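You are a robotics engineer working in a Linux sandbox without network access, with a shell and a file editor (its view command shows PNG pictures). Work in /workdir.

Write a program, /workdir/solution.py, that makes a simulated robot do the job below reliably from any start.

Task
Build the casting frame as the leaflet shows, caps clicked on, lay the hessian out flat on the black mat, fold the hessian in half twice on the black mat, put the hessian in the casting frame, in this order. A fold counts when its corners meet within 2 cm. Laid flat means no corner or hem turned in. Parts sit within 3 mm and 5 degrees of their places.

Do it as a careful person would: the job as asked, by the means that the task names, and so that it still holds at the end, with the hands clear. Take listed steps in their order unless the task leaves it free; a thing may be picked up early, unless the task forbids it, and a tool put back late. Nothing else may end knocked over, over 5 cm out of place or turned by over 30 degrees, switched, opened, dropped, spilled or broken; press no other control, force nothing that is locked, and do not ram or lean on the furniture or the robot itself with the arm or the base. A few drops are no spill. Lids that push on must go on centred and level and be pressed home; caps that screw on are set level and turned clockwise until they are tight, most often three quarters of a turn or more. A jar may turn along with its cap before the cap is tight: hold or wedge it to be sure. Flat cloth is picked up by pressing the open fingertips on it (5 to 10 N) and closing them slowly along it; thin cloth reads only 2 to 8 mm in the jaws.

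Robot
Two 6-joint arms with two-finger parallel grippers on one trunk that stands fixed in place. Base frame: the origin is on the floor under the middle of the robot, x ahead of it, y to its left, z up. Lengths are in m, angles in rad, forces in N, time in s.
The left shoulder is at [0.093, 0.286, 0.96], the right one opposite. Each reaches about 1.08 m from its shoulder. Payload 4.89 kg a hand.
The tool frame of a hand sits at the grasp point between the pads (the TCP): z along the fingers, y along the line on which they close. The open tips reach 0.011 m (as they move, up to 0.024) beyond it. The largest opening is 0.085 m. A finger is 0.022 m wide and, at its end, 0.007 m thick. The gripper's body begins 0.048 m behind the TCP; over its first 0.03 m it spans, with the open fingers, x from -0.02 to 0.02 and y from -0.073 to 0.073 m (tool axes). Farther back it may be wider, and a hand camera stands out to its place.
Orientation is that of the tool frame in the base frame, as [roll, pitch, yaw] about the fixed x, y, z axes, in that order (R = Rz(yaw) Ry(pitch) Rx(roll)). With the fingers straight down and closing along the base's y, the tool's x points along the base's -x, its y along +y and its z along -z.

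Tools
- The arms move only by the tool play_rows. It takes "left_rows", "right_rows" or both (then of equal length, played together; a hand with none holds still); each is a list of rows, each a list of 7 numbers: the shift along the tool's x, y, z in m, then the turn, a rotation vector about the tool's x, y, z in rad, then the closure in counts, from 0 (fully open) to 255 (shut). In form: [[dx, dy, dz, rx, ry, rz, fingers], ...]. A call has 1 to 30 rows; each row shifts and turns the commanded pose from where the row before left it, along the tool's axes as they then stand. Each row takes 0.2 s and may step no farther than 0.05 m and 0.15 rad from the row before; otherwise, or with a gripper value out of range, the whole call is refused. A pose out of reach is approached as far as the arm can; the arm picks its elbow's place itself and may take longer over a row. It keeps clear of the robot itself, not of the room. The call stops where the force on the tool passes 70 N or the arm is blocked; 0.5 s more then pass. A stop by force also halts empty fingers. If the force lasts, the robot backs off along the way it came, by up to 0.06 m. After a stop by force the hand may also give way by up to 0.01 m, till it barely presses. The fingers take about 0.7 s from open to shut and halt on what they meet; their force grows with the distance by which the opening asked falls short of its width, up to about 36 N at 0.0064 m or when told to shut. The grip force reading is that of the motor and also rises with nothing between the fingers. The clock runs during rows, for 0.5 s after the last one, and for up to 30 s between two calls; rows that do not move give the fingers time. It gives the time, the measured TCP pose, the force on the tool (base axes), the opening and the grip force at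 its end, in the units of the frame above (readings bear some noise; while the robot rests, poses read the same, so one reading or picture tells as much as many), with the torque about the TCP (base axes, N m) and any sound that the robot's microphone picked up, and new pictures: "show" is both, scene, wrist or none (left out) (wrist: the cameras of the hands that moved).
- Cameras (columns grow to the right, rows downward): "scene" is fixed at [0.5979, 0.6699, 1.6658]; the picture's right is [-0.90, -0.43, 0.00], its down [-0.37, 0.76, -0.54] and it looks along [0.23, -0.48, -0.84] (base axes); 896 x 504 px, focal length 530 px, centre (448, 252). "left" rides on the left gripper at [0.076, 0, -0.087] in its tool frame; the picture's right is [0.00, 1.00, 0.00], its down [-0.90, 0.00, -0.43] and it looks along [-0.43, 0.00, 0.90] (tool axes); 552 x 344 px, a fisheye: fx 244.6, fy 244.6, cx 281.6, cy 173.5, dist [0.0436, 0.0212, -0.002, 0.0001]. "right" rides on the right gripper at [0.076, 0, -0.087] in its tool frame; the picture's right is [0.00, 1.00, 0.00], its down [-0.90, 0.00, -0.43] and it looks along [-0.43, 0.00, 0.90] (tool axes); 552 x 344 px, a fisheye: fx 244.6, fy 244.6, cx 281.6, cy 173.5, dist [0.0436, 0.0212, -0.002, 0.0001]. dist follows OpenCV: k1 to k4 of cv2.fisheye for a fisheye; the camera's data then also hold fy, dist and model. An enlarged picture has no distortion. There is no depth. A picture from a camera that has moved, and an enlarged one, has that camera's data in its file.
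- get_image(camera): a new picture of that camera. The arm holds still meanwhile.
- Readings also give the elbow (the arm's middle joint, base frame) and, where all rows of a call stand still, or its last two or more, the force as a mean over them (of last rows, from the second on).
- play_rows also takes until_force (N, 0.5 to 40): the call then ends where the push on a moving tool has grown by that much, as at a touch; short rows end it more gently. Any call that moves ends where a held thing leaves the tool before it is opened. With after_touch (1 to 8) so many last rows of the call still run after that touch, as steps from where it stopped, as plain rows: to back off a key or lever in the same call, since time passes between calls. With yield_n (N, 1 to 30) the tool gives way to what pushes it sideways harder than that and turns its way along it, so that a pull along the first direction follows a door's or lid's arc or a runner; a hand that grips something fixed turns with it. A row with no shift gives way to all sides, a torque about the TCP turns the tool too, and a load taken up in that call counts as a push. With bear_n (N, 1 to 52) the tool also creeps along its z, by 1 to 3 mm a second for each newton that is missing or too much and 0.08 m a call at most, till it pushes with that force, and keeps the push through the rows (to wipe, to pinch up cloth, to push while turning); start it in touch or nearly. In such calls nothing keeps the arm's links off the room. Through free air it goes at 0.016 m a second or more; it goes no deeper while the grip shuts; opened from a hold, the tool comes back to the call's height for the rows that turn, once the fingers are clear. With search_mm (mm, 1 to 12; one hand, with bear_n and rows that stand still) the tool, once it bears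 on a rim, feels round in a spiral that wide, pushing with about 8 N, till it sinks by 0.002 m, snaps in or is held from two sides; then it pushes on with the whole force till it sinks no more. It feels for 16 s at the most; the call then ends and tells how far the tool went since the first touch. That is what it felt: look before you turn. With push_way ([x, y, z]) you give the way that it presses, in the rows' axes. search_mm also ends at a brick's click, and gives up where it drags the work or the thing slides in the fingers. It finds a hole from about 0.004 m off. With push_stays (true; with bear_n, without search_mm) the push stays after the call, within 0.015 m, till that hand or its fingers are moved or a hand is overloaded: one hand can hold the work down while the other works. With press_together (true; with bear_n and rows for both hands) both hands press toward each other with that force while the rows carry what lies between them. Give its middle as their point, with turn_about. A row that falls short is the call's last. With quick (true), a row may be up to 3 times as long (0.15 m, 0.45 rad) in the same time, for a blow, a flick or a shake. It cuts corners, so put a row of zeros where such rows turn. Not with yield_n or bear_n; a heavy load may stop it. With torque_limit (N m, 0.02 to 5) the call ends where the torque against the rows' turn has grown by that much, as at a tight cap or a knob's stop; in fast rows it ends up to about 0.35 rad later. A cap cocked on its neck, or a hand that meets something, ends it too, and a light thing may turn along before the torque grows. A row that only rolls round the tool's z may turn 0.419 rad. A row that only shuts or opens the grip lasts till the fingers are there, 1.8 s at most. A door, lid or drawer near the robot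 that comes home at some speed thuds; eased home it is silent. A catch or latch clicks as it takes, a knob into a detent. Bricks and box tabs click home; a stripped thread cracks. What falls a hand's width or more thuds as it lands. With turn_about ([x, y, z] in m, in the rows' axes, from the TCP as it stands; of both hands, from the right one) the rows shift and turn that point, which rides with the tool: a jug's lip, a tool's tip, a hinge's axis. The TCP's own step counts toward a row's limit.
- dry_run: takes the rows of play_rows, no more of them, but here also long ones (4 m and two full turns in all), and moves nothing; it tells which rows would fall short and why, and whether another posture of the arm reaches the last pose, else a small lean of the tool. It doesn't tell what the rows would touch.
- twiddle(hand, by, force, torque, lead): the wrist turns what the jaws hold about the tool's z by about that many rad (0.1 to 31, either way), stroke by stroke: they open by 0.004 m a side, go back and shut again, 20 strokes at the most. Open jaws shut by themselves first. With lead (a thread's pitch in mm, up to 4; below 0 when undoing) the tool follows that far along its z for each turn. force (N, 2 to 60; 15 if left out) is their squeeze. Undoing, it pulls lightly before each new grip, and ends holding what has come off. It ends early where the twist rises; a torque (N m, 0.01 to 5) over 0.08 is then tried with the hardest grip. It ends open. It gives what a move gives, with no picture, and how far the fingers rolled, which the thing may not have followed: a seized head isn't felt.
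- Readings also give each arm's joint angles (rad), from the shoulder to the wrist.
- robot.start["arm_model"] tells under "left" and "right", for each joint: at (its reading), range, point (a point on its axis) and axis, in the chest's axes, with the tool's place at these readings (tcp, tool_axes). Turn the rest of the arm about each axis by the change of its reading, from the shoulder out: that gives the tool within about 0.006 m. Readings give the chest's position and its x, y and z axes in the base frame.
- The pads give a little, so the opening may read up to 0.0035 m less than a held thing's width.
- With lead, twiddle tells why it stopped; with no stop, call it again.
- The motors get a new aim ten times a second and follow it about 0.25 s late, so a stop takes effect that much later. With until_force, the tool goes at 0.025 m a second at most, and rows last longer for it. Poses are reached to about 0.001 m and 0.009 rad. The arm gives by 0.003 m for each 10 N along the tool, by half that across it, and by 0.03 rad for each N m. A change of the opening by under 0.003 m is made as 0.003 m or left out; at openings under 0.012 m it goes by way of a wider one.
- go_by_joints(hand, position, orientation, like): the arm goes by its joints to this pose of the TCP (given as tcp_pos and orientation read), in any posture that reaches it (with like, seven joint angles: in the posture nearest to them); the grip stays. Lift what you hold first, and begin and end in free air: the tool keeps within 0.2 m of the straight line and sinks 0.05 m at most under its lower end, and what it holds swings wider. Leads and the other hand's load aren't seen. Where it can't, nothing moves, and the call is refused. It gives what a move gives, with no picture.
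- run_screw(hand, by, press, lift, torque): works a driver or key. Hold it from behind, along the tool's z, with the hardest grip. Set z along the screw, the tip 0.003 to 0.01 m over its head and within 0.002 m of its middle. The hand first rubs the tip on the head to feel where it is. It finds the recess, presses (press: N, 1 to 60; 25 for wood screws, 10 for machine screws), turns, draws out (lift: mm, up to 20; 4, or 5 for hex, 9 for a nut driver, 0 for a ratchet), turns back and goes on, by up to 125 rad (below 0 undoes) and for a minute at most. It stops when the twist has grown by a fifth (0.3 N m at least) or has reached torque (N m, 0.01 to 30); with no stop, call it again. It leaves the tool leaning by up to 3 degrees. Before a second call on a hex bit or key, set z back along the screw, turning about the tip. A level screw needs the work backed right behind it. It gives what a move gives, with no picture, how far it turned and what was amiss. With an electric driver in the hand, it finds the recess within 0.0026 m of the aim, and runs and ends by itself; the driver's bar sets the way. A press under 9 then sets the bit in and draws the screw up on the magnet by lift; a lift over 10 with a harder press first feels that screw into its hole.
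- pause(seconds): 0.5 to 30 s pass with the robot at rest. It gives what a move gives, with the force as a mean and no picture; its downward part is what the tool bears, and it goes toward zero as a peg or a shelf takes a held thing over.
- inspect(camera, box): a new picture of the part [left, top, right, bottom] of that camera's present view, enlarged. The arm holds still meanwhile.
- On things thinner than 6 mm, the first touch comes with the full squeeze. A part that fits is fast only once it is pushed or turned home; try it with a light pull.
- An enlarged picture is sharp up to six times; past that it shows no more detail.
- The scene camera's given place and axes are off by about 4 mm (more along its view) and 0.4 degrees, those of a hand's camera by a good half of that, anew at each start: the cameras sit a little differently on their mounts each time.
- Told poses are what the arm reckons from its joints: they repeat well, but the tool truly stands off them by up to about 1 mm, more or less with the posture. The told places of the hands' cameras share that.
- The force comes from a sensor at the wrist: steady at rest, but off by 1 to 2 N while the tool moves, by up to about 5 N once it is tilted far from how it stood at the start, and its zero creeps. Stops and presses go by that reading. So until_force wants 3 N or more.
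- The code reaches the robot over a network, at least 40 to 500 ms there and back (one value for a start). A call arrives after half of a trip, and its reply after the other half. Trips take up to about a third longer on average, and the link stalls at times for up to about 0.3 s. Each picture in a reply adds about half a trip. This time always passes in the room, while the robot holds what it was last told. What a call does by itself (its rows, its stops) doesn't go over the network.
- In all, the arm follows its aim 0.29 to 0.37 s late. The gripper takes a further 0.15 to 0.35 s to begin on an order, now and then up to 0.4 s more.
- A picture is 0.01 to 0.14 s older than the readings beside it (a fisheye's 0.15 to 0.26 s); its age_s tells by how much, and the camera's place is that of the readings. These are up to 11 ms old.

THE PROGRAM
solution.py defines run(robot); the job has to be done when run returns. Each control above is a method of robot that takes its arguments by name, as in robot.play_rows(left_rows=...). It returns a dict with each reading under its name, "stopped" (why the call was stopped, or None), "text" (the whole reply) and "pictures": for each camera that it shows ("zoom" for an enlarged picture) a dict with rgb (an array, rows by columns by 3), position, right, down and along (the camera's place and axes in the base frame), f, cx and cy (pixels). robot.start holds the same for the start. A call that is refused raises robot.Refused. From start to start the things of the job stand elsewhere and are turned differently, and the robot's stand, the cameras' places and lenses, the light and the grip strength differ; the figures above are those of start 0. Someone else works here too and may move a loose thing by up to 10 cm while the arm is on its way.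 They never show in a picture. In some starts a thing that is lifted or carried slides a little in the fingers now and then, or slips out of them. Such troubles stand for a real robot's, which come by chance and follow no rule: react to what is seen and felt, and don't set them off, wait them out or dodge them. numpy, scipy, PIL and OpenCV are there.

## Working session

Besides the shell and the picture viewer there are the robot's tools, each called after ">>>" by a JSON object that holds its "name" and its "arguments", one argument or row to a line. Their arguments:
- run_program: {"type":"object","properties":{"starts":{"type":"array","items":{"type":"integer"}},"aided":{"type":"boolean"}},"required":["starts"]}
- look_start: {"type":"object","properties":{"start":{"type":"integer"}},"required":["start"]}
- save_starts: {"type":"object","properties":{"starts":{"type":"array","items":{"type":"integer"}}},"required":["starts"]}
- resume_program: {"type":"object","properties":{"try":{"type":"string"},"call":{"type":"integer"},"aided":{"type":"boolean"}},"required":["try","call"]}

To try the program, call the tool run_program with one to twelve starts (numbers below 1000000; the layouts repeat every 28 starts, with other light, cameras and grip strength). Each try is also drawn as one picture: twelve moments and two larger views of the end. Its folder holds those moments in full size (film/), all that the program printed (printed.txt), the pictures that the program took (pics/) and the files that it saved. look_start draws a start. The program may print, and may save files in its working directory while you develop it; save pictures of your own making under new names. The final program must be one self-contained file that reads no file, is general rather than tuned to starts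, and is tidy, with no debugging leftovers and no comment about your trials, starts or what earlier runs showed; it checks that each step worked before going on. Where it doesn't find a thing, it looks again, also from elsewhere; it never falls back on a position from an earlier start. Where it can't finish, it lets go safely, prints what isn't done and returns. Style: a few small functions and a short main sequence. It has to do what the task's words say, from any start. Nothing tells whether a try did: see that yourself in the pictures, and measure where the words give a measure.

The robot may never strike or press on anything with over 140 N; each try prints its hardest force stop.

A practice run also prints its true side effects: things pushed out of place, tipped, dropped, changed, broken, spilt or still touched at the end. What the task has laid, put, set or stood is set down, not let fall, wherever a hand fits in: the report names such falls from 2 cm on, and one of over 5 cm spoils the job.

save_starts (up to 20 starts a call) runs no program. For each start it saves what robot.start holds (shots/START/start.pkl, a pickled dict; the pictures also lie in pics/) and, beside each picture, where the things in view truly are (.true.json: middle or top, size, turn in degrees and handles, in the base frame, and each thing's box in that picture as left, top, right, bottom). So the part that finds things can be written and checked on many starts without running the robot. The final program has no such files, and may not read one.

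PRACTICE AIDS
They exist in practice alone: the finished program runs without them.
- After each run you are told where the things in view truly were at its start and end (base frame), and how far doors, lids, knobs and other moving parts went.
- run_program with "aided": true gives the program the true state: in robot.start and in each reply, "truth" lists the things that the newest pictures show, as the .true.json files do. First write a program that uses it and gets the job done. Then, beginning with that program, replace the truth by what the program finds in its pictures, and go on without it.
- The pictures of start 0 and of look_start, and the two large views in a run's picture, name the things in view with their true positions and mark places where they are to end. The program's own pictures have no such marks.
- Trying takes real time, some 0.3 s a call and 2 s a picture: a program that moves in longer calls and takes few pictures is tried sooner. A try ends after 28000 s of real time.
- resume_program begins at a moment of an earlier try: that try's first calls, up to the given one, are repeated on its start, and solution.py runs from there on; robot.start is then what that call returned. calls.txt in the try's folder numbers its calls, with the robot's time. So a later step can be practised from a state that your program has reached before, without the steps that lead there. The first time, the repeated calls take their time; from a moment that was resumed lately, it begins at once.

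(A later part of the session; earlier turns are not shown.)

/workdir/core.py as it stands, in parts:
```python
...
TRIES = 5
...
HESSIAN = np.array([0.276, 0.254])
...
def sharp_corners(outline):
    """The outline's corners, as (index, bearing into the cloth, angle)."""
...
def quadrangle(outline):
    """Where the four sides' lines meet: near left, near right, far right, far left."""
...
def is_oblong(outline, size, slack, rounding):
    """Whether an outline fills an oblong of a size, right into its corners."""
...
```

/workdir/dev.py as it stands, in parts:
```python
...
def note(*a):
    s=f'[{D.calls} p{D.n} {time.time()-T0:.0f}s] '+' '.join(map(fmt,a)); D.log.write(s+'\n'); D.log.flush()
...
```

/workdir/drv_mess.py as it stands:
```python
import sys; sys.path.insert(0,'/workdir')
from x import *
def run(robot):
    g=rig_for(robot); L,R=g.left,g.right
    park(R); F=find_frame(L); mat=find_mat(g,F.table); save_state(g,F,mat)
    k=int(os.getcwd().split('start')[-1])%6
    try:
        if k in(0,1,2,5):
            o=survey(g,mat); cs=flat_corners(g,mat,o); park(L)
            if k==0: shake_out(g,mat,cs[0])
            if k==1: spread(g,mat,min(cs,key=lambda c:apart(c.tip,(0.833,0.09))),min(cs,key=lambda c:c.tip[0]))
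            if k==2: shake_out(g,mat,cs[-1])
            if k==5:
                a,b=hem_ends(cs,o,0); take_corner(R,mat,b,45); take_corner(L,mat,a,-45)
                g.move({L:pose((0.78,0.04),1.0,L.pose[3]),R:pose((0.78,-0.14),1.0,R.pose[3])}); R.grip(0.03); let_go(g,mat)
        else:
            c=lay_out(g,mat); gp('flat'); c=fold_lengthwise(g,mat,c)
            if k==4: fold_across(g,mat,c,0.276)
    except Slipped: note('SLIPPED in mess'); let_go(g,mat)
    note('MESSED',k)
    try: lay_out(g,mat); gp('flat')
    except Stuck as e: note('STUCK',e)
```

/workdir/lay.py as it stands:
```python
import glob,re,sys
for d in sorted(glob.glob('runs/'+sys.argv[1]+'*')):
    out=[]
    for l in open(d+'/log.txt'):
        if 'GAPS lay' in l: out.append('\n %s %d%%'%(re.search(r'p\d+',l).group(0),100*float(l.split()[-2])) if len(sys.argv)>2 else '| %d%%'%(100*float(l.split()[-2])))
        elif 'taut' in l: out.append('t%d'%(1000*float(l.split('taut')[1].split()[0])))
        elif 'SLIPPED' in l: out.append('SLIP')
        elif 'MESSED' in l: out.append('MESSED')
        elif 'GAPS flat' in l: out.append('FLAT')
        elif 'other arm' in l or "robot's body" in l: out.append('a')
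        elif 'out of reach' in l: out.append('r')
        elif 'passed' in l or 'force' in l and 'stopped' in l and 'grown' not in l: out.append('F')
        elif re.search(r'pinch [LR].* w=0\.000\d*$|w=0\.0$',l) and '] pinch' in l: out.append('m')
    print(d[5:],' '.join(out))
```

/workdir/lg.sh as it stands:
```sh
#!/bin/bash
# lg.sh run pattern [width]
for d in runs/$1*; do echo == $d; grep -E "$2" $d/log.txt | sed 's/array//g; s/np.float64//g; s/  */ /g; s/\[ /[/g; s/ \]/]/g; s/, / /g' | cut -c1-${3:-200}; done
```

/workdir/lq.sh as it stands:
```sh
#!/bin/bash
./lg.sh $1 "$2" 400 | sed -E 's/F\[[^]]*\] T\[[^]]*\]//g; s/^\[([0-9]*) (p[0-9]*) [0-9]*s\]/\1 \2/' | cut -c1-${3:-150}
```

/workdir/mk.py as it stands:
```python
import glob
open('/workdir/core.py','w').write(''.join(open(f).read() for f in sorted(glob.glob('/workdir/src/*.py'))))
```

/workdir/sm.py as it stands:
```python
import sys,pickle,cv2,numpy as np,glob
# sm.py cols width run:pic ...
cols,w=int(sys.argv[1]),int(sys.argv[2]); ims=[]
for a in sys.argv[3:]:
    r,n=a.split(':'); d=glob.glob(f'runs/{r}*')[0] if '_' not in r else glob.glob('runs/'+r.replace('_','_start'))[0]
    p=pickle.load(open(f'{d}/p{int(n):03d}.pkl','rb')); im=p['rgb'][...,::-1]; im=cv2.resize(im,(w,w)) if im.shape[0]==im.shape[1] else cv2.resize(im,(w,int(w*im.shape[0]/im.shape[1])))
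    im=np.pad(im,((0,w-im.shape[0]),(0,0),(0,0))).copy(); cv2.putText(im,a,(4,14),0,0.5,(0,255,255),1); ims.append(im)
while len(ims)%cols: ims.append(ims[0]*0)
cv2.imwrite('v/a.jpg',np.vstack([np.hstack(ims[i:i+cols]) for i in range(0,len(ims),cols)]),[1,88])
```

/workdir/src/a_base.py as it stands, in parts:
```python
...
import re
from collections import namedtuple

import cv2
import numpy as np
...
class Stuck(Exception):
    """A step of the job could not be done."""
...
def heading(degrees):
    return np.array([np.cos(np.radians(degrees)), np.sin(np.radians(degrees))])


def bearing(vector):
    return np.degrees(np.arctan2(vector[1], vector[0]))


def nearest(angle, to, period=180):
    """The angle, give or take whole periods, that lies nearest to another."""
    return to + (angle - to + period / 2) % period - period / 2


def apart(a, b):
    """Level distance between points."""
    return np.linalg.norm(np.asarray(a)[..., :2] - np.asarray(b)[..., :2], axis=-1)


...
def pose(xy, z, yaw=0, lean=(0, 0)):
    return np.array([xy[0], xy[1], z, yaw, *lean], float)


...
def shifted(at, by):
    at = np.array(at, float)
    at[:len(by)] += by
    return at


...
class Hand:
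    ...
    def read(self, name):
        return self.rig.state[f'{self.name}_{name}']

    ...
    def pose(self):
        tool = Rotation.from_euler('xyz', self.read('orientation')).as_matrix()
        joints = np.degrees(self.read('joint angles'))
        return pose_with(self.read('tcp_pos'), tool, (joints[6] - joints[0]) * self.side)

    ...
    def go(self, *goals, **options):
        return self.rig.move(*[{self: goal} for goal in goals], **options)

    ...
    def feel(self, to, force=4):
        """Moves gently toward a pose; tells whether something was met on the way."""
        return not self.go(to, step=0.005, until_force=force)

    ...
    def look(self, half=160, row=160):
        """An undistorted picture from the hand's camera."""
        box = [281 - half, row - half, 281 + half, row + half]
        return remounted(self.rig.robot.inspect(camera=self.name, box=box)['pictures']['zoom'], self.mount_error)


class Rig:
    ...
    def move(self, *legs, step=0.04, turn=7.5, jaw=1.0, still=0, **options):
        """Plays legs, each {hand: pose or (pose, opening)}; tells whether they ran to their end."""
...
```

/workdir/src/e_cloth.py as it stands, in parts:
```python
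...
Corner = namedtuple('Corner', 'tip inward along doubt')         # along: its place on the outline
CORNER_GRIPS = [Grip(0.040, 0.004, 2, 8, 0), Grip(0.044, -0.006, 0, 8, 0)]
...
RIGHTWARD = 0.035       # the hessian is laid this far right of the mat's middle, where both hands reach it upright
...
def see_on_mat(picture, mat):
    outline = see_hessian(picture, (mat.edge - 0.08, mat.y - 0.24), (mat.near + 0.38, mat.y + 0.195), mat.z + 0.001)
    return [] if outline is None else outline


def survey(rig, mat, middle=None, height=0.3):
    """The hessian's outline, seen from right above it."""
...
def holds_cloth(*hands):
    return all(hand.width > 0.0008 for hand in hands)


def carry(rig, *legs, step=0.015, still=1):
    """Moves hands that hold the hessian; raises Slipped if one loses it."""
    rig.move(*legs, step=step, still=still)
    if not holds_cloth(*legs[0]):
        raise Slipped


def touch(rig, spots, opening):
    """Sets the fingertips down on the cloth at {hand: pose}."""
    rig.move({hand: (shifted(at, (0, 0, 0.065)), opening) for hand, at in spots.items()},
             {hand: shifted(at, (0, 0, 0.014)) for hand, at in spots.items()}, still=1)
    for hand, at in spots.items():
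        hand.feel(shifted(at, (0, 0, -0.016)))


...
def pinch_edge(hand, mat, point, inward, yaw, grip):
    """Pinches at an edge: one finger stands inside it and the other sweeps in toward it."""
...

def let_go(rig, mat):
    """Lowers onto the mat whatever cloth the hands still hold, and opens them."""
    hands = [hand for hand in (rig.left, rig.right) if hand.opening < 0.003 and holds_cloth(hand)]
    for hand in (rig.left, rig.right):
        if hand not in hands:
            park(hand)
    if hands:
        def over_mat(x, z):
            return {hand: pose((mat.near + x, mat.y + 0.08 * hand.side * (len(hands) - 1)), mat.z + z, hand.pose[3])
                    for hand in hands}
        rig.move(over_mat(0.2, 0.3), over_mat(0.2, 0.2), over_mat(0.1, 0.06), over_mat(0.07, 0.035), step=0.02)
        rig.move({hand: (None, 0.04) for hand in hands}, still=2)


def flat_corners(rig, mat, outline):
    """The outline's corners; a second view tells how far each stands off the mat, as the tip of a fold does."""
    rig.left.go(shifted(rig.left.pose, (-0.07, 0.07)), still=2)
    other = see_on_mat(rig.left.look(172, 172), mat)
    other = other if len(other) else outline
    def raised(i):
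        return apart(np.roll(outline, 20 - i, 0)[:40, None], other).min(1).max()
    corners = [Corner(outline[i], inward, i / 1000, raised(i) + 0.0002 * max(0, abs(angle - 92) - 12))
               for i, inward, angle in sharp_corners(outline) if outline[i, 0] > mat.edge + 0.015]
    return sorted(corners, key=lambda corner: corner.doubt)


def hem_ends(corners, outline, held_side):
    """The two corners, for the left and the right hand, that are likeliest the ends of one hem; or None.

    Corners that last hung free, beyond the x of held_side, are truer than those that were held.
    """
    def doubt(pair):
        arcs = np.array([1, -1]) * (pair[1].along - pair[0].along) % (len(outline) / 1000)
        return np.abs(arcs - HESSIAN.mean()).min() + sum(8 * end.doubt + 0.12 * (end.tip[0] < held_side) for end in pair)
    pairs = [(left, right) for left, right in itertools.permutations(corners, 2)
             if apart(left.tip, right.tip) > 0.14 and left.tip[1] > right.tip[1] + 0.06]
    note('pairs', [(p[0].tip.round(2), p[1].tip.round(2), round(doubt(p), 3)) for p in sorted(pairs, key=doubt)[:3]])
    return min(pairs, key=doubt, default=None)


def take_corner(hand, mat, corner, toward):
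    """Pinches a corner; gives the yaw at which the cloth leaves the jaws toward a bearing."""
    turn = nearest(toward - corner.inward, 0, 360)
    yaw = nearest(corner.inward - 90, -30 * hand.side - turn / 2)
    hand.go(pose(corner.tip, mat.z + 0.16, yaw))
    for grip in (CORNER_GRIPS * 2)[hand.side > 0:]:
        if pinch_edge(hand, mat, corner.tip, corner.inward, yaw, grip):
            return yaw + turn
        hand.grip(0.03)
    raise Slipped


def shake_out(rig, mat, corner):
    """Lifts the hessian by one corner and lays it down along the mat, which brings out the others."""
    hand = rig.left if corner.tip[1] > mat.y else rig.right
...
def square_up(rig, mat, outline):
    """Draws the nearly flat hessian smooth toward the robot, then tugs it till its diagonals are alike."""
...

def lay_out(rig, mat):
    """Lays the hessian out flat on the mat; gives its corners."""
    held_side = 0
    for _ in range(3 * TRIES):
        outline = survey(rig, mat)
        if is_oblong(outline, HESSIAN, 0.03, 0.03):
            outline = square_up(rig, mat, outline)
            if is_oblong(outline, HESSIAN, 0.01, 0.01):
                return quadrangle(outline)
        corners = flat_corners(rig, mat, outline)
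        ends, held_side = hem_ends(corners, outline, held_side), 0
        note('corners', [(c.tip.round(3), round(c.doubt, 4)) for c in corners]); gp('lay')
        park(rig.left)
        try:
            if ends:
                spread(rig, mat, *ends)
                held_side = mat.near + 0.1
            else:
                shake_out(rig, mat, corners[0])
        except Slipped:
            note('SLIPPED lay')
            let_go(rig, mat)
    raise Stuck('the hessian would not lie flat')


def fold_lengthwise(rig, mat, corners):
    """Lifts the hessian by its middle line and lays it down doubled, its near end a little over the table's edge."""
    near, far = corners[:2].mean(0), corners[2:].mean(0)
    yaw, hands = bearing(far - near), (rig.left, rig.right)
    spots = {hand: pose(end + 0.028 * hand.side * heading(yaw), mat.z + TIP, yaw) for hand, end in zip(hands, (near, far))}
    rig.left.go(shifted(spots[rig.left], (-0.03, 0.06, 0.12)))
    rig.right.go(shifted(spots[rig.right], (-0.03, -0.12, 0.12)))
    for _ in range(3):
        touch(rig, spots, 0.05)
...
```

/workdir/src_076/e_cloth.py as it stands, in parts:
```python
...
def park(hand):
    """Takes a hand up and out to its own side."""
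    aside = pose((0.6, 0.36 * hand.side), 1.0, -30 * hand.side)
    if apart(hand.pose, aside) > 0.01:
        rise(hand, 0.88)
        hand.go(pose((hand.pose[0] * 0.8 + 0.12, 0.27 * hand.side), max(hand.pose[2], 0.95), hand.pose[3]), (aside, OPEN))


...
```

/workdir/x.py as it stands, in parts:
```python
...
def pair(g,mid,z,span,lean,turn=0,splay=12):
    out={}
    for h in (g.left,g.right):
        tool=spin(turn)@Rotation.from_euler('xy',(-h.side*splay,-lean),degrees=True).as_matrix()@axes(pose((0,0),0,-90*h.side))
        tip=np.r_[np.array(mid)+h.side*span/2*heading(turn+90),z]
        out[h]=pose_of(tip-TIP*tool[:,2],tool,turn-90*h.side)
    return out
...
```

View /workdir/v/a.jpg

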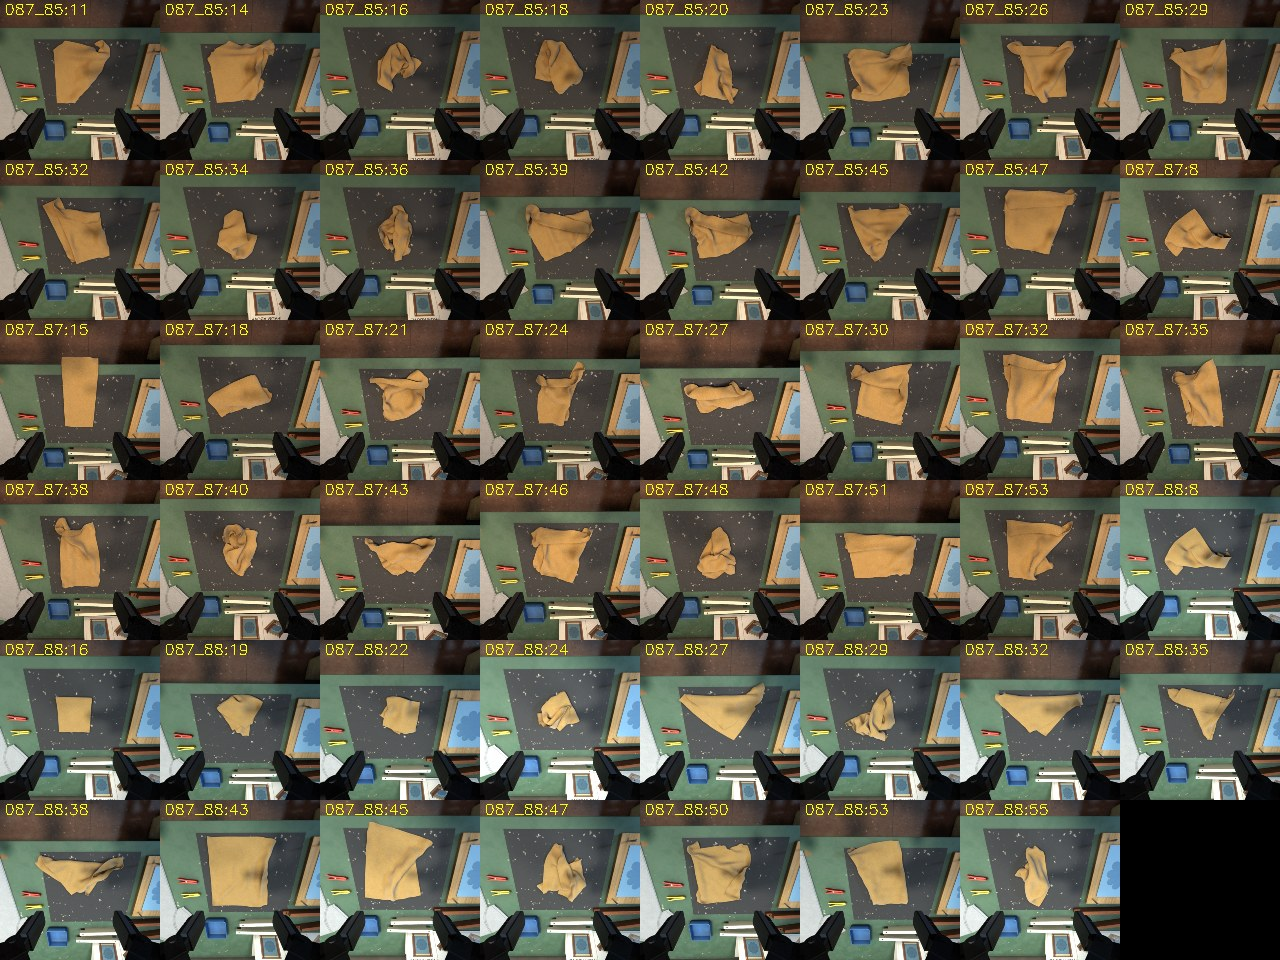

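```bash
cd /workdir && grep -h -B3 "force on the tool\|passed" runs/087_start8[457]/log.txt | cut -c1-220 | head -20; python3 - <<'E'
p='src/e_cloth.py'; s=open(p).read()
a=s.index("def let_go"); b=s.index("def tug")
s=s[:a]+'''def flat_corners(rig, mat, outline):
    """The outline's corners; a second view tells how far each stands off the mat, as the tip of a fold does."""
    rig.left.go(shifted(rig.left.pose, (-0.07, 0.07)), still=2)
    other = see_on_mat(rig.left.look(172, 172), mat)
    other = other if len(other) else outline
    def raised(i):
        return apart(np.roll(outline, 20 - i, 0)[:40, None], other).min(1).max()
    corners = [Corner(outline[i], inward, i / 1000, raised(i) + 0.0002 * max(0, abs(angle - 92) - 12))
               for i, inward, angle in sharp_corners(outline) if outline[i, 0] > mat.edge + 0.005]
    return sorted(corners, key=lambda corner: corner.doubt)


def hem_ends(corners, outline, held):
    """The two corners, for the left and the right hand, that are likeliest the ends of one hem; or None.

    Corners that last hung free are truer than those at the places where the hessian was held.
    """
    def doubt(pair):
        arcs = np.array([1, -1]) * (pair[1].along - pair[0].along) % (len(outline) / 1000)
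        return np.abs(arcs - HESSIAN.mean()).min() + sum(
            8 * end.doubt + 0.12 * any(apart(end.tip, place) < 0.08 for place in held) for end in pair)
    pairs = [(left, right) for left, right in itertools.permutations(corners, 2)
             if apart(left.tip, right.tip) > 0.16 and left.tip[1] > right.tip[1] + 0.06]
    note('pairs', [(p[0].tip.round(2), p[1].tip.round(2), round(doubt(p), 3)) for p in sorted(pairs, key=doubt)[:3]])
    return min(pairs, key=doubt, default=None)


def take_corner(hand, mat, corner, turn):
    """Pinches a corner so that the wrist can then make a turn; gives the yaw after it."""
    yaw = nearest(corner.inward - 90, np.clip(-70 * hand.side - turn / 2, -60, 55))
    hand.go(pose(corner.tip, mat.z + 0.16, yaw))
    for grip in (CORNER_GRIPS * 2)[hand.side > 0:]:
        if pinch_edge(hand, mat, corner.tip, corner.inward, yaw, grip):
            return yaw + turn
        hand.grip(0.03)
    raise Slipped


def smooth_off(rig, outward):
    """Sets the held corners down and strokes them out as the jaws open; outward is {hand: direction}."""
    for hand in outward:
        hand.feel(shifted(hand.pose, (0, 0, -0.02)))
    rig.move({hand: (shifted(hand.pose, 0.022 * way), 0.044) for hand, way in outward.items()}, jaw=0.003, bear_n=5, still=1)
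    rig.move(*[{hand: shifted(hand.pose, (*out * way, up)) for hand, way in outward.items()}
               for out, up in ((0, 0.008), (0.035, 0.008), (0.035, 0.05))], step=0.012)


def shake_out(hand, mat, yaw):
    """Lifts the hessian in one hand and lays it down along the mat, which brings out its corners."""
    def held(y, z):
        return {hand: pose((mat.near + 0.15, mat.y + y * hand.side), mat.z + z, yaw)}
    carry(hand.rig, {hand: shifted(hand.pose, (0, 0, max(0, mat.z + 0.22 - hand.pose[2])))}, held(-0.15, 0.42), step=0.025, still=4)
    carry(hand.rig, *[held(*at) for at in ((-0.14, 0.37), (-0.08, 0.33), (0, 0.25), (0.07, 0.16), (0.11, 0.08), (0.125, 0.033))])
    smooth_off(hand.rig, {hand: heading(90 * hand.side)})


def let_go(rig, mat):
    """Lays down on the mat whatever cloth a hand still holds aloft, and takes the hands away."""
    hands = sorted((rig.left, rig.right), key=holds_cloth, reverse=True)
    aloft = [hand for hand in hands if hand.opening < 0.003 and holds_cloth(hand) and hand.pose[2] > mat.z + 0.06][:1]
    for hand in hands:
        if hand not in aloft:
            hand.grip(max(hand.width, 0.025))
            park(hand)
    for hand in aloft:
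        with suppress(Slipped):
            shake_out(hand, mat, hand.pose[3])
        park(hand)


def spread(rig, mat, left, right, middle):
    """Lifts the hessian by two corners, draws their hem taut and lays it down, the same face up; gives where it was held."""
    hem = bearing(right.tip - left.tip)
    away = np.sign((middle - left.tip) @ heading(hem + 90))
    inward = {hand: -hand.side * (90 - 45 * away) for hand in (rig.right, rig.left)}
    yaws = {hand: take_corner(hand, mat, corner, nearest(inward[hand] - corner.inward, -90 - hem, 360))
            for hand, corner in ((rig.right, right), (rig.left, left))}
    def held(x, z, span):
        return {hand: pose((mat.near + 0.148 + away * x, mat.y - RIGHTWARD + hand.side * span / 2), mat.z + z, yaw)
                for hand, yaw in yaws.items()}
    high = held(0, 0.33, 0.18)
    carry(rig, {hand: np.r_[((2 * hand.pose + at) / 3)[:2], mat.z + 0.18, ((hand.pose + at) / 2)[3:]] for hand, at in high.items()},
          high, step=0.025)
    rig.move(held(0, 0.33, 0.34), step=0.003, until_force=4.5)
    span = apart(rig.left.pose, rig.right.pose) - 0.006
    note('taut', span, *yaws)
    carry(rig, held(0.192, 0.29, span), step=0.02, still=4)
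    carry(rig, *[held(x, z, span) for x, z in ((0.187, 0.26), (0.127, 0.238), (0.067, 0.208), (0, 0.163), (-0.058, 0.113),
                                               (-0.088, 0.068), (-0.098, 0.033))], step=0.014)
    smooth_off(rig, {hand: -heading(way) for hand, way in inward.items()})
    return list(held(-0.11, 0, span + 0.02).values())


'''+s[b:]
s=s.replace('''    rig.move(*legs, step=step, still=still)
    if not holds_cloth(*legs[0]):
        raise Slipped
''','''    if not rig.move(*legs, step=step, still=still) or not holds_cloth(*legs[0]):
        raise Slipped
''')
s=s.replace('''    rig.move({hand: (shifted(at, (0, 0, 0.065)), opening) for hand, at in spots.items()},
             {hand: shifted(at, (0, 0, 0.014)) for hand, at in spots.items()}, still=1)
''','''    if not rig.move({hand: (shifted(at, (0, 0, 0.065)), opening) for hand, at in spots.items()},
                    {hand: shifted(at, (0, 0, 0.025)) for hand, at in spots.items()}, still=1):
        raise Slipped
''')
a=s.index("def lay_out"); b=s.index("def fold_lengthwise")
s=s[:a]+'''def lay_out(rig, mat):
    """Lays the hessian out flat on the mat; gives its corners."""
    held = []
    for _ in range(4 * TRIES):
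        outline = survey(rig, mat)
        if is_oblong(outline, HESSIAN, 0.03, 0.03):
            outline = square_up(rig, mat, outline)
            if is_oblong(outline, HESSIAN, 0.01, 0.01):
                return quadrangle(outline)
        corners = flat_corners(rig, mat, outline)
        ends, held = hem_ends(corners, outline, held), []
        note('corners', [(c.tip.round(3), round(c.doubt, 4)) for c in corners]); gp('lay')
        park(rig.left)
        try:
            if ends:
                held = spread(rig, mat, *ends, outline.mean(0))
            else:
                hand = rig.left if corners[0].tip[1] > mat.y else rig.right
                shake_out(hand, mat, take_corner(hand, mat, corners[0], nearest(-90 * hand.side - corners[0].inward, 0, 360)))
        except Slipped:
            note('SLIPPED lay')
            let_go(rig, mat)
    raise Stuck('the hessian would not lie flat')


'''+s[b:]
open(p,'w').write(s)
p='src/a_base.py'; s=open(p).read()
s=s.replace("from collections import namedtuple\n","from collections import namedtuple\nfrom contextlib import suppress\n")
open(p,'w').write(s)
s=open('drv_mess.py').read()
s=s.replace("shake_out(g,mat,cs[0])","shake_out(R,mat,take_corner(R,mat,cs[0],nearest(90-cs[0].inward,0,360)))").replace("shake_out(g,mat,cs[-1])","shake_out(L,mat,take_corner(L,mat,cs[-1],nearest(-90-cs[-1].inward,0,360)))")
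s=s.replace("min(cs,key=lambda c:c.tip[0]))","min(cs,key=lambda c:c.tip[0]),o.mean(0))").replace("hem_ends(cs,o,0); take_corner(R,mat,b,45); take_corner(L,mat,a,-45)","hem_ends(cs,o,[]); take_corner(R,mat,b,-140); take_corner(L,mat,a,-33)")
s=s.replace("    try: lay_out(g,mat)","    core.TRIES=3\n    try: lay_out(g,mat)")
open('drv_mess.py','w').write(s)
E
python3 mk.py; cp drv_mess.py solution.py
```

```text
[295 p33 1746s]    * {'left hand out of reach, approached as far as the arm can': 'row 1 (row 1: the arm would meet the other arm; short by 0.037 m and 0.017 rad)'}
[296 p33 1752s]    * {'right hand out of reach, approached as far as the arm can': 'row 4 (row 4: the arm would meet the other arm; short by 0.02 m and 0.0 rad)'}
[298 p33 1759s]    * {'right hand out of reach, approached as far as the arm can': 'row 2 (row 2: the arm would meet the other arm; short by 0.009 m and 0.0 rad)'}
[299 p33 1760s]    * {'stopped': 'stopped in row 4 (left hand): the force on the tool passed its limit at 70 N (the readings are from after the stop); the commanded pose is now the measured one'}
[300 p33 1761s]    * {'stopped': 'stopped in row 4 (right hand): the force on the tool passed its limit at 70 N (the readings are from after the stop) (hand on the other arm); the commanded pose is now the measured one',
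[301 p34 1762s] survey [ 0.7508 -0.009 ] [([[0.667, -0.064, 0.761], [0.793, -0.062, 0.743], [0.768, 0.036, 0.747], [0.758, -0.035, 0.751]], 0.29, 0.788)]
[301 p34 1762s] oblong [[ 0.6544 -0.0191] [ 0.7425 -0.0625] [ 0.8705 -0.0745] [ 0.8202  0.0353]] [0.1516 0.1095] 1.2360 0.0422 0.1445
[302 p34 1763s]    * {'stopped': 'stopped in row 4 (left hand): the force on the tool passed its limit at 100 N (the readings are from after the stop) (hand on the other arm); the commanded pose is now the measured one'}
--
[134 p19 710s] GAPS lay 23:74 c [[778, 35, 743], [852, -14, 745], [750, -48, 762], [793, -108, 753]] 0.3300 0.7920
[140 p19 732s] pinch R[ 0.7755 -0.0757  0.7676][31.5 -0.7  1.7] F[0.5, -1.2, 0.6] T[0.1, 0.02, 0.01] w=0.0029
[141 p19 742s]    * {'left hand out of reach, approached as far as the arm can': 'row 13 (row 13: the arm would meet the other arm; short by 0.007 m and 0.035 rad)'}
[142 p19 748s]    * {'stopped': 'stopped in row 5 (left hand): the force on the tool passed its limit at 70 N (the readings are from after the stop) (hand on the other arm); the commanded pose is now the measured one'}
--
[321 p35 1771s] pinch R[ 0.8614 -0.021   0.7692][56.7 -1.5  1.1] F[2.0, -1.3, 2.5] T[-0.02, 0.06, 0.01] w=0.0029
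[322 p35 1780s]    * {'left hand out of reach, approached as far as the arm can': 'row 10 (row 10: the arm would meet the other arm; short by 0.003 m and 0.017 rad)'}
[323 p35 1784s]    * {'left hand out of reach, approached as far as the arm can': 'row 1 (row 1: the arm would meet the other arm; short by 0.023 m and 0.0 rad)'}
[325 p35 1811s]    * {'stopped': 'stopped in row 12 (left hand): the force on the tool passed its limit at 70 N (the readings are from after the stop) (hand on the other arm); the commanded pose is now the measured one',
[327 p35 1820s] pinch L[0.7978 0.0341 0.8315][38.1  2.1 -1.5] F[0.3, 0.8, -0.5] T[-0.11, 0.06, -0.01] w=0.0
[330 p35 1834s]    * {'stopped': 'stopped in row 2 (left hand): the force on the tool passed its limit at 73 N (the readings are from after the stop) (hand on the other arm); the commanded pose is now the measured one'}
```

```bash
cd /workdir && python3 - <<'E'
p='src/e_cloth.py'; s=open(p).read()
s=s.replace("if apart(left.tip, right.tip) > 0.16 and left.tip[1] > right.tip[1] + 0.06]","if apart(left.tip, right.tip) > 0.18 and left.tip[1] > right.tip[1] + 0.07]")
s=s.replace("""    hand.go(pose(corner.tip, mat.z + 0.16, yaw))
    for grip in (CORNER_GRIPS * 2)[hand.side > 0:]:
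        if pinch_edge(hand, mat, corner.tip, corner.inward, yaw, grip):
            return yaw + turn
        hand.grip(0.03)
    raise Slipped
""","""    if hand.go(pose(corner.tip + (0, 0.08 * hand.side), mat.z + 0.14, yaw), pose(corner.tip, mat.z + 0.12, yaw)):
        for grip in (CORNER_GRIPS * 2)[hand.side > 0:]:
            if pinch_edge(hand, mat, corner.tip, corner.inward, yaw, grip):
                return yaw + turn
            hand.grip(0.03)
    raise Slipped
""")
open(p,'w').write(s)
E
python3 mk.py
```

```text
(no output)
```

>>> {"name": "run_program", "arguments": {
  "starts": [90,91,92,93,94,95],
  "aided": true
}}

```text
start 90: the program ran to its end; ended at 251 s after 112 calls; force stops 0; side effects: none; picture: runs/088_start90/film.png
truly, at the start (base frame, m): long fence middle [0.948, 0.293, 0.759], turned -88.0 degrees; short fence middle [0.981, 0.041, 0.758], turned -92.0 degrees; long fence middle [1.025, 0.312, 0.758], turned -103.0 degrees; short fence middle [1.03, 0.056, 0.758], turned -93.0 degrees; pin cap middle [0.62, 0.449, 0.749], turned 13.0 degrees; pin cap middle [0.749, 0.456, 0.749], turned -32.0 degrees; pin cap middle [0.746, 0.497, 0.749], turned 23.0 degrees; pin cap middle [0.942, 0.473, 0.749], turned 10.0 degrees; hessian middle [0.782, -0.016, 0.759], its own corners [[0.764, 0.093, 0.743], [0.796, -0.004, 0.743], [0.867, -0.114, 0.743], [0.679, -0.031, 0.743]], 35% lying open; black mat top [0.785, -0.015, 0.742], turned -90.0 degrees; casting frame top [0.77, 0.305, 0.761], turned -90.0 degrees; red peg middle [0.79, -0.26, 0.748], turned -95.0 degrees
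truly, at the end (base frame, m): long fence middle [0.948, 0.293, 0.759], turned -88.0 degrees; short fence middle [0.981, 0.041, 0.758], turned -92.0 degrees; long fence middle [1.025, 0.312, 0.758], turned -103.0 degrees; short fence middle [1.03, 0.056, 0.758], turned -93.0 degrees; pin cap middle [0.62, 0.449, 0.749], turned 13.0 degrees; pin cap middle [0.749, 0.456, 0.749], turned -32.0 degrees; pin cap middle [0.746, 0.497, 0.749], turned 23.0 degrees; pin cap middle [0.942, 0.473, 0.749], turned 10.0 degrees; hessian middle [0.76, -0.078, 0.743], its own corners [[0.645, 0.069, 0.743], [0.902, 0.051, 0.743], [0.873, -0.224, 0.746], [0.621, -0.202, 0.741]], 100% lying open; black mat top [0.785, -0.015, 0.742], turned -90.0 degrees; casting frame top [0.77, 0.305, 0.761], turned -90.0 degrees; red peg middle [0.79, -0.26, 0.748], turned -95.0 degrees; yellow peg middle [0.85, -0.26, 0.748], turned -86.0 degrees; grey t-shirt middle [0.894, -0.53, 0.742], its own corners (two of the hem, then the upper outer ends) [[0.634, -0.712, 0.742], [0.634, -0.348, 0.743], [1.021, -0.255, 0.743], [1.021, -0.805, 0.743]], the middle of its top edge [1.118, -0.53, 0.742], 100% lying open; blue tin middle [1.03, -0.17, 0.757], turned -90.0 degrees

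start 91: the program ran to its end; ended at 335 s after 144 calls; force stops 0; side effects: none; picture: runs/088_start91/film.png
truly, at the start (base frame, m): long fence middle [0.943, 0.278, 0.759], turned -85.0 degrees; short fence middle [0.982, 0.015, 0.758], turned -92.0 degrees; long fence middle [0.998, 0.296, 0.758], turned -86.0 degrees; short fence middle [1.03, 0.02, 0.758], turned -90.0 degrees; pin cap middle [0.642, 0.486, 0.749], turned -10.0 degrees; pin cap middle [0.697, 0.462, 0.749], turned -15.0 degrees; pin cap middle [0.921, 0.476, 0.749], turned 12.0 degrees; pin cap middle [0.74, 0.494, 0.749], turned -4.0 degrees; hessian middle [0.782, -0.016, 0.759], its own corners [[0.764, 0.093, 0.743], [0.796, -0.004, 0.743], [0.867, -0.114, 0.743], [0.679, -0.031, 0.743]], 35% lying open; black mat top [0.785, -0.015, 0.742], turned -90.0 degrees; casting frame top [0.77, 0.305, 0.761], turned -90.0 degrees; red peg middle [0.79, -0.26, 0.748], turned -95.0 degrees; yellow peg middle [0.85, -0.26, 0.748], turned -86.0 degrees
truly, at the end (base frame, m): long fence middle [0.943, 0.278, 0.759], turned -85.0 degrees; short fence middle [0.982, 0.015, 0.758], turned -92.0 degrees; long fence middle [0.998, 0.296, 0.758], turned -86.0 degrees; short fence middle [1.03, 0.02, 0.758], turned -90.0 degrees; pin cap middle [0.642, 0.486, 0.749], turned -10.0 degrees; pin cap middle [0.697, 0.462, 0.749], turned -15.0 degrees; pin cap middle [0.921, 0.476, 0.749], turned 12.0 degrees; pin cap middle [0.74, 0.494, 0.749], turned -4.0 degrees; hessian middle [0.767, -0.052, 0.744], its own corners [[0.639, 0.083, 0.743], [0.892, 0.083, 0.743], [0.89, -0.187, 0.743], [0.64, -0.179, 0.747]], 97% lying open; black mat top [0.785, -0.015, 0.742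], turned -90.0 degrees; casting frame top [0.77, 0.305, 0.761], turned -90.0 degrees; red peg middle [0.79, -0.26, 0.748], turned -95.0 degrees; yellow peg middle [0.85, -0.26, 0.748], turned -86.0 degrees; grey t-shirt middle [0.894, -0.53, 0.742], its own corners (two of the hem, then the upper outer ends) [[0.634, -0.712, 0.742], [0.634, -0.348, 0.743], [1.021, -0.255, 0.743], [1.021, -0.805, 0.743]], the middle of its top edge [1.118, -0.53, 0.742], 100% lying open; blue tin middle [1.03, -0.17, 0.757], turned -90.0 degrees

start 92: the program ran to its end; ended at 468 s after 196 calls; force stops 0; side effects: none; picture: runs/088_start92/film.png
truly, at the start (base frame, m): long fence middle [0.953, 0.33, 0.758], turned -88.0 degrees; short fence middle [0.985, 0.023, 0.758], turned -88.0 degrees; long fence middle [1.026, 0.291, 0.758], turned -91.0 degrees; short fence middle [1.03, 0.02, 0.758], turned -90.0 degrees; pin cap middle [0.656, 0.474, 0.749], turned -30.0 degrees; pin cap middle [0.733, 0.471, 0.749], turned -27.0 degrees; pin cap middle [0.806, 0.451, 0.749], turned 3.0 degrees; pin cap middle [0.921, 0.483, 0.749], turned -10.0 degrees; hessian middle [0.782, -0.016, 0.759], its own corners [[0.764, 0.093, 0.743], [0.796, -0.004, 0.743], [0.867, -0.114, 0.743], [0.679, -0.031, 0.743]], 35% lying open; black mat top [0.785, -0.015, 0.742], turned -90.0 degrees; casting frame top [0.77, 0.305, 0.761], turned -90.0 degrees; red peg middle [0.79, -0.26, 0.748], turned -95.0 degrees
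truly, at the end (base frame, m): long fence middle [0.953, 0.33, 0.758], turned -88.0 degrees; short fence middle [0.985, 0.023, 0.758], turned -88.0 degrees; long fence middle [1.026, 0.291, 0.758], turned -91.0 degrees; short fence middle [1.03, 0.02, 0.758], turned -90.0 degrees; pin cap middle [0.656, 0.474, 0.749], turned -30.0 degrees; pin cap middle [0.733, 0.471, 0.749], turned -27.0 degrees; pin cap middle [0.806, 0.451, 0.749], turned 3.0 degrees; pin cap middle [0.921, 0.483, 0.749], turned -10.0 degrees; hessian middle [0.764, -0.05, 0.744], its own corners [[0.634, -0.183, 0.749], [0.886, -0.184, 0.753], [0.891, 0.084, 0.743], [0.638, 0.089, 0.744]], 100% lying open; black mat top [0.785, -0.015, 0.742], turned -90.0 degrees; casting frame top [0.77, 0.305, 0.761], turned -90.0 degrees; red peg middle [0.79, -0.26, 0.748], turned -95.0 degrees; yellow peg middle [0.85, -0.26, 0.748], turned -86.0 degrees; grey t-shirt middle [0.894, -0.53, 0.742], its own corners (two of the hem, then the upper outer ends) [[0.634, -0.712, 0.742], [0.634, -0.348, 0.743], [1.021, -0.255, 0.743], [1.021, -0.805, 0.743]], the middle of its top edge [1.118, -0.53, 0.742], 100% lying open; blue tin middle [1.03, -0.17, 0.757], turned -90.0 degrees

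start 93: the program ran to its end; ended at 1111 s after 480 calls; force stops 0; side effects: none; picture: runs/088_start93/film.png
truly, at the start (base frame, m): long fence middle [0.958, 0.301, 0.758], turned -90.0 degrees; short fence middle [0.987, 0.039, 0.758], turned -95.0 degrees; long fence middle [0.993, 0.302, 0.758], turned -90.0 degrees; short fence middle [1.03, 0.02, 0.758], turned -90.0 degrees; pin cap middle [0.662, 0.451, 0.749], turned 19.0 degrees; pin cap middle [0.716, 0.491, 0.749], turned 28.0 degrees; pin cap middle [0.801, 0.481, 0.749], turned -32.0 degrees; pin cap middle [0.843, 0.459, 0.749], turned 21.0 degrees; hessian middle [0.782, -0.016, 0.759], its own corners [[0.764, 0.093, 0.743], [0.796, -0.004, 0.743], [0.867, -0.114, 0.743], [0.679, -0.031, 0.743]], 35% lying open; black mat top [0.785, -0.015, 0.742], turned -90.0 degrees; casting frame top [0.77, 0.305, 0.761], turned -90.0 degrees; red peg middle [0.79, -0.26, 0.748], turned -95.0 degrees
truly, at the end (base frame, m): long fence middle [0.958, 0.301, 0.758], turned -90.0 degrees; short fence middle [0.987, 0.039, 0.758], turned -95.0 degrees; long fence middle [0.993, 0.302, 0.758], turned -90.0 degrees; short fence middle [1.03, 0.02, 0.758], turned -90.0 degrees; pin cap middle [0.662, 0.451, 0.749], turned 19.0 degrees; pin cap middle [0.716, 0.491, 0.749], turned 28.0 degrees; pin cap middle [0.801, 0.481, 0.749], turned -32.0 degrees; pin cap middle [0.843, 0.459, 0.749], turned 21.0 degrees; hessian middle [0.758, -0.063, 0.746], its own corners [[0.678, 0.028, 0.743], [0.903, 0.025, 0.753], [0.825, -0.221, 0.747], [0.647, -0.145, 0.743]], 86% lying open; black mat top [0.785, -0.015, 0.742], turned -90.0 degrees; casting frame top [0.77, 0.305, 0.761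], turned -90.0 degrees; red peg middle [0.791, -0.251, 0.748], turned -76.0 degrees; yellow peg middle [0.85, -0.266, 0.748], turned -86.0 degrees; blue tin middle [1.03, -0.17, 0.757], turned -90.0 degrees; grey t-shirt middle [0.894, -0.53, 0.742], its own corners (two of the hem, then the upper outer ends) [[0.634, -0.712, 0.742], [0.634, -0.348, 0.743], [1.021, -0.255, 0.743], [1.021, -0.805, 0.743]], the middle of its top edge [1.118, -0.53, 0.742], 100% lying open

start 94: the program ran to its end; ended at 1763 s after 701 calls; force stops 0; side effects: none; picture: runs/088_start94/film.png
truly, at the start (base frame, m): long fence middle [0.953, 0.342, 0.758], turned -88.0 degrees; short fence middle [0.98, 0.02, 0.758], turned -90.0 degrees; long fence middle [1.017, 0.282, 0.758], turned -96.0 degrees; short fence middle [1.03, 0.02, 0.758], turned -90.0 degrees; pin cap middle [0.634, 0.468, 0.749], turned 38.0 degrees; pin cap middle [0.753, 0.497, 0.749], turned 8.0 degrees; pin cap middle [0.811, 0.475, 0.749], turned 1.0 degrees; pin cap middle [0.893, 0.449, 0.749], turned -10.0 degrees; hessian middle [0.782, -0.016, 0.759], its own corners [[0.764, 0.093, 0.743], [0.796, -0.004, 0.743], [0.867, -0.114, 0.743], [0.679, -0.031, 0.743]], 35% lying open; black mat top [0.785, -0.015, 0.742], turned -90.0 degrees; casting frame top [0.77, 0.305, 0.761], turned -90.0 degrees; red peg middle [0.79, -0.26, 0.748], turned -95.0 degrees; yellow peg middle [0.85, -0.26, 0.748], turned -86.0 degrees
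truly, at the end (base frame, m): long fence middle [0.953, 0.342, 0.758], turned -88.0 degrees; short fence middle [0.98, 0.02, 0.758], turned -90.0 degrees; long fence middle [1.017, 0.282, 0.758], turned -96.0 degrees; short fence middle [1.03, 0.02, 0.758], turned -90.0 degrees; pin cap middle [0.634, 0.468, 0.749], turned 38.0 degrees; pin cap middle [0.753, 0.497, 0.749], turned 8.0 degrees; pin cap middle [0.811, 0.475, 0.749], turned 1.0 degrees; pin cap middle [0.893, 0.449, 0.749], turned -10.0 degrees; hessian middle [0.784, -0.07, 0.744], its own corners [[0.662, -0.211, 0.747], [0.903, -0.197, 0.749], [0.906, 0.062, 0.753], [0.674, 0.048, 0.754]], 98% lying open; black mat top [0.785, -0.015, 0.742], turned -90.0 degrees; casting frame top [0.77, 0.305, 0.761], turned -90.0 degrees; yellow peg middle [0.851, -0.268, 0.748], turned -89.0 degrees; blue tin middle [1.03, -0.17, 0.757], turned -90.0 degrees; red peg middle [0.791, -0.266, 0.748], turned -97.0 degrees; casting frame leaflet middle [1.165, 0.12, 0.873], turned -87.0 degrees; grey t-shirt middle [0.894, -0.53, 0.742], its own corners (two of the hem, then the upper outer ends) [[0.634, -0.712, 0.742], [0.634, -0.348, 0.743], [1.021, -0.255, 0.743], [1.021, -0.805, 0.743]], the middle of its top edge [1.118, -0.53, 0.742], 100% lying open

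start 95: the program crashed; ended at 298 s after 141 calls; force stops 0; side effects: none; picture: runs/088_start95/film.png
truly, at the start (base frame, m): long fence middle [0.939, 0.339, 0.758], turned -89.0 degrees; short fence middle [0.977, 0.027, 0.758], turned -90.0 degrees; long fence middle [1.011, 0.31, 0.758], turned -96.0 degrees; short fence middle [1.012, 0.051, 0.758], turned -90.0 degrees; pin cap middle [0.71, 0.507, 0.749], turned -17.0 degrees; pin cap middle [0.674, 0.468, 0.749], turned -26.0 degrees; pin cap middle [0.76, 0.472, 0.749], turned 24.0 degrees; pin cap middle [0.869, 0.5, 0.749], turned 18.0 degrees; hessian middle [0.782, -0.016, 0.759], its own corners [[0.764, 0.093, 0.743], [0.796, -0.004, 0.743], [0.867, -0.114, 0.743], [0.679, -0.031, 0.743]], 35% lying open; black mat top [0.785, -0.015, 0.742], turned -90.0 degrees; casting frame top [0.77, 0.305, 0.761], turned -90.0 degrees
truly, at the end (base frame, m): long fence middle [0.939, 0.339, 0.758], turned -89.0 degrees; short fence middle [0.977, 0.027, 0.758], turned -90.0 degrees; long fence middle [1.011, 0.31, 0.758], turned -96.0 degrees; short fence middle [1.012, 0.051, 0.758], turned -90.0 degrees; pin cap middle [0.71, 0.507, 0.749], turned -17.0 degrees; pin cap middle [0.674, 0.468, 0.749], turned -26.0 degrees; pin cap middle [0.76, 0.472, 0.749], turned 24.0 degrees; pin cap middle [0.869, 0.5, 0.749], turned 18.0 degrees; hessian middle [0.697, 0.317, 0.78], its own corners [[0.652, 0.422, 0.816], [0.777, 0.282, 0.785], [0.714, 0.176, 0.746], [0.747, 0.364, 0.779]], 31% lying open; black mat top [0.785, -0.015, 0.742], turned -90.0 degrees; casting frame top [0.77, 0.305, 0.761], turned -90.0 degrees; red peg middle [0.79, -0.26, 0.748], turned -95.0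 degrees; yellow peg middle [0.85, -0.26, 0.748], turned -86.0 degrees; grey t-shirt middle [0.894, -0.53, 0.742], its own corners (two of the hem, then the upper outer ends) [[0.634, -0.712, 0.742], [0.634, -0.348, 0.743], [1.021, -0.255, 0.743], [1.021, -0.805, 0.743]], the middle of its top edge [1.118, -0.53, 0.742], 100% lying open
Traceback (most recent call last):
  File "solution.py", line 22, in run
    try: lay_out(g,mat); gp('flat')
         ~~~~~~~^^^^^^^
  File "/workdir/core.py", line 1133, in lay_out
    hand = rig.left if corners[0].tip[1] > mat.y else rig.right
                       ~~~~~~~^^^
IndexError: list index out of range
```

```bash
cd /workdir && python3 lay.py 088; ./lq.sh 088_start95 '.' 190 | tail -22 | grep -v 'survey\|oblong'; python3 sm.py 8 160 $(for s in 93 94 95; do grep 'GAPS lay' runs/088_start$s/log.txt | sed -E 's/^\[[0-9]* p([0-9]*).*/\1/' | awk -v s=$s '{printf "088_%s:%d ",s,$1-1}'; done)
```

```text
088_start90 MESSED r | 45% m t261 SLIP FLAT
088_start91 t157 MESSED | 56% t149 | 55% t280 | 50% t221 FLAT
088_start92 MESSED | 24% t171 | 42% t307 | 47% t165 | 72% t206 | 96% t227 FLAT
088_start93 | 35% t204 FLAT MESSED | 52% m | 28% t184 | 38% m t281 | 70% m t247 | 97% t218 | 97% m t227 | 100% m t245 | 95% m m m m SLIP | 94% m t212 | 92% t182 | 89% t221 SLIP | 40% m t195
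088_start94 | 35% t198 FLAT MESSED | 27% t146 | 27% m t197 | 34% t146 | 38% t237 | 48% m t236 | 99% m t234 | 99% m t215 | 100% m t229 | 99% t215 | 100% m t227 | 99% t218 | 100% m t228
088_start95 MESSED | 45% t313 | 70% r SLIP r a r a | 31% m m m m SLIP | 31%
86 p14 pinch L[0.7845 -0.0286 0.7662][-91.6 0.2 -0.]  w=0.0024
87 p14 * {'right hand out of reach approached as far as the arm can': 'row 14 (row 14: joint 6 at its end (1 is at the shoulder); short by 0.02 m and 0.14 rad)'}
87 p14 SLIPPED lay
89 p14 * {'right hand out of reach approached as far as the arm can': 'row 1 (row 1: joint 6 at its end (1 is at the shoulder); short by 0.025 m and 0.017 rad)'}
90 p14 * {'left hand out of reach approached as far as the arm can': 'row 7 (row 7: the arm would meet the other arm; short by 0.011 m and 0.017 rad)'}
92 p14 * {'right hand out of reach approached as far as the arm can': 'row 1 (row 1: joint 6 at its end (1 is at the shoulder); short by 0.023 m and 0.017 rad)'}
97 p16 * {'left hand out of reach approached as far as the arm can': 'row 4 (row 4: the arm would meet the other arm; short by 0.01 m and 0.0 rad)'}
102 p19 pairs []
102 p19 corners [(([0.892 -0.253]) (0.3368)) (([0.894 -0.18]) (0.3397)) (([0.962 -0.167]) (0.4101)) (([0.983 -0.172]) (0.4159)) (([1.  -0.254]) (0.4278)) (([1.004 -0.203]) (0.4307))]
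102 p19 GAPS lay c [[652 422 816] [777 282 785] [714 176 746] [747 364 779]] 0.3100 0.8160
108 p19 pinch R[0.9271 -0.234 0.7655][118. 1.7 0.7]  w=0.0
113 p19 pinch R[0.9312 -0.2324 0.7649][118. -0.2 -0.1]  w=0.0
118 p19 pinch R[0.9274 -0.2353 0.7646][118. 1.8 1.2]  w=0.0
123 p19 pinch R[0.9309 -0.2321 0.7646][117.8 0. 0.]  w=0.0
124 p19 SLIPPED lay
140 p25 pairs []
140 p25 corners []
140 p25 GAPS lay c [[652 422 816] [777 282 785] [714 176 746] [747 364 779]] 0.3100 0.8160
```

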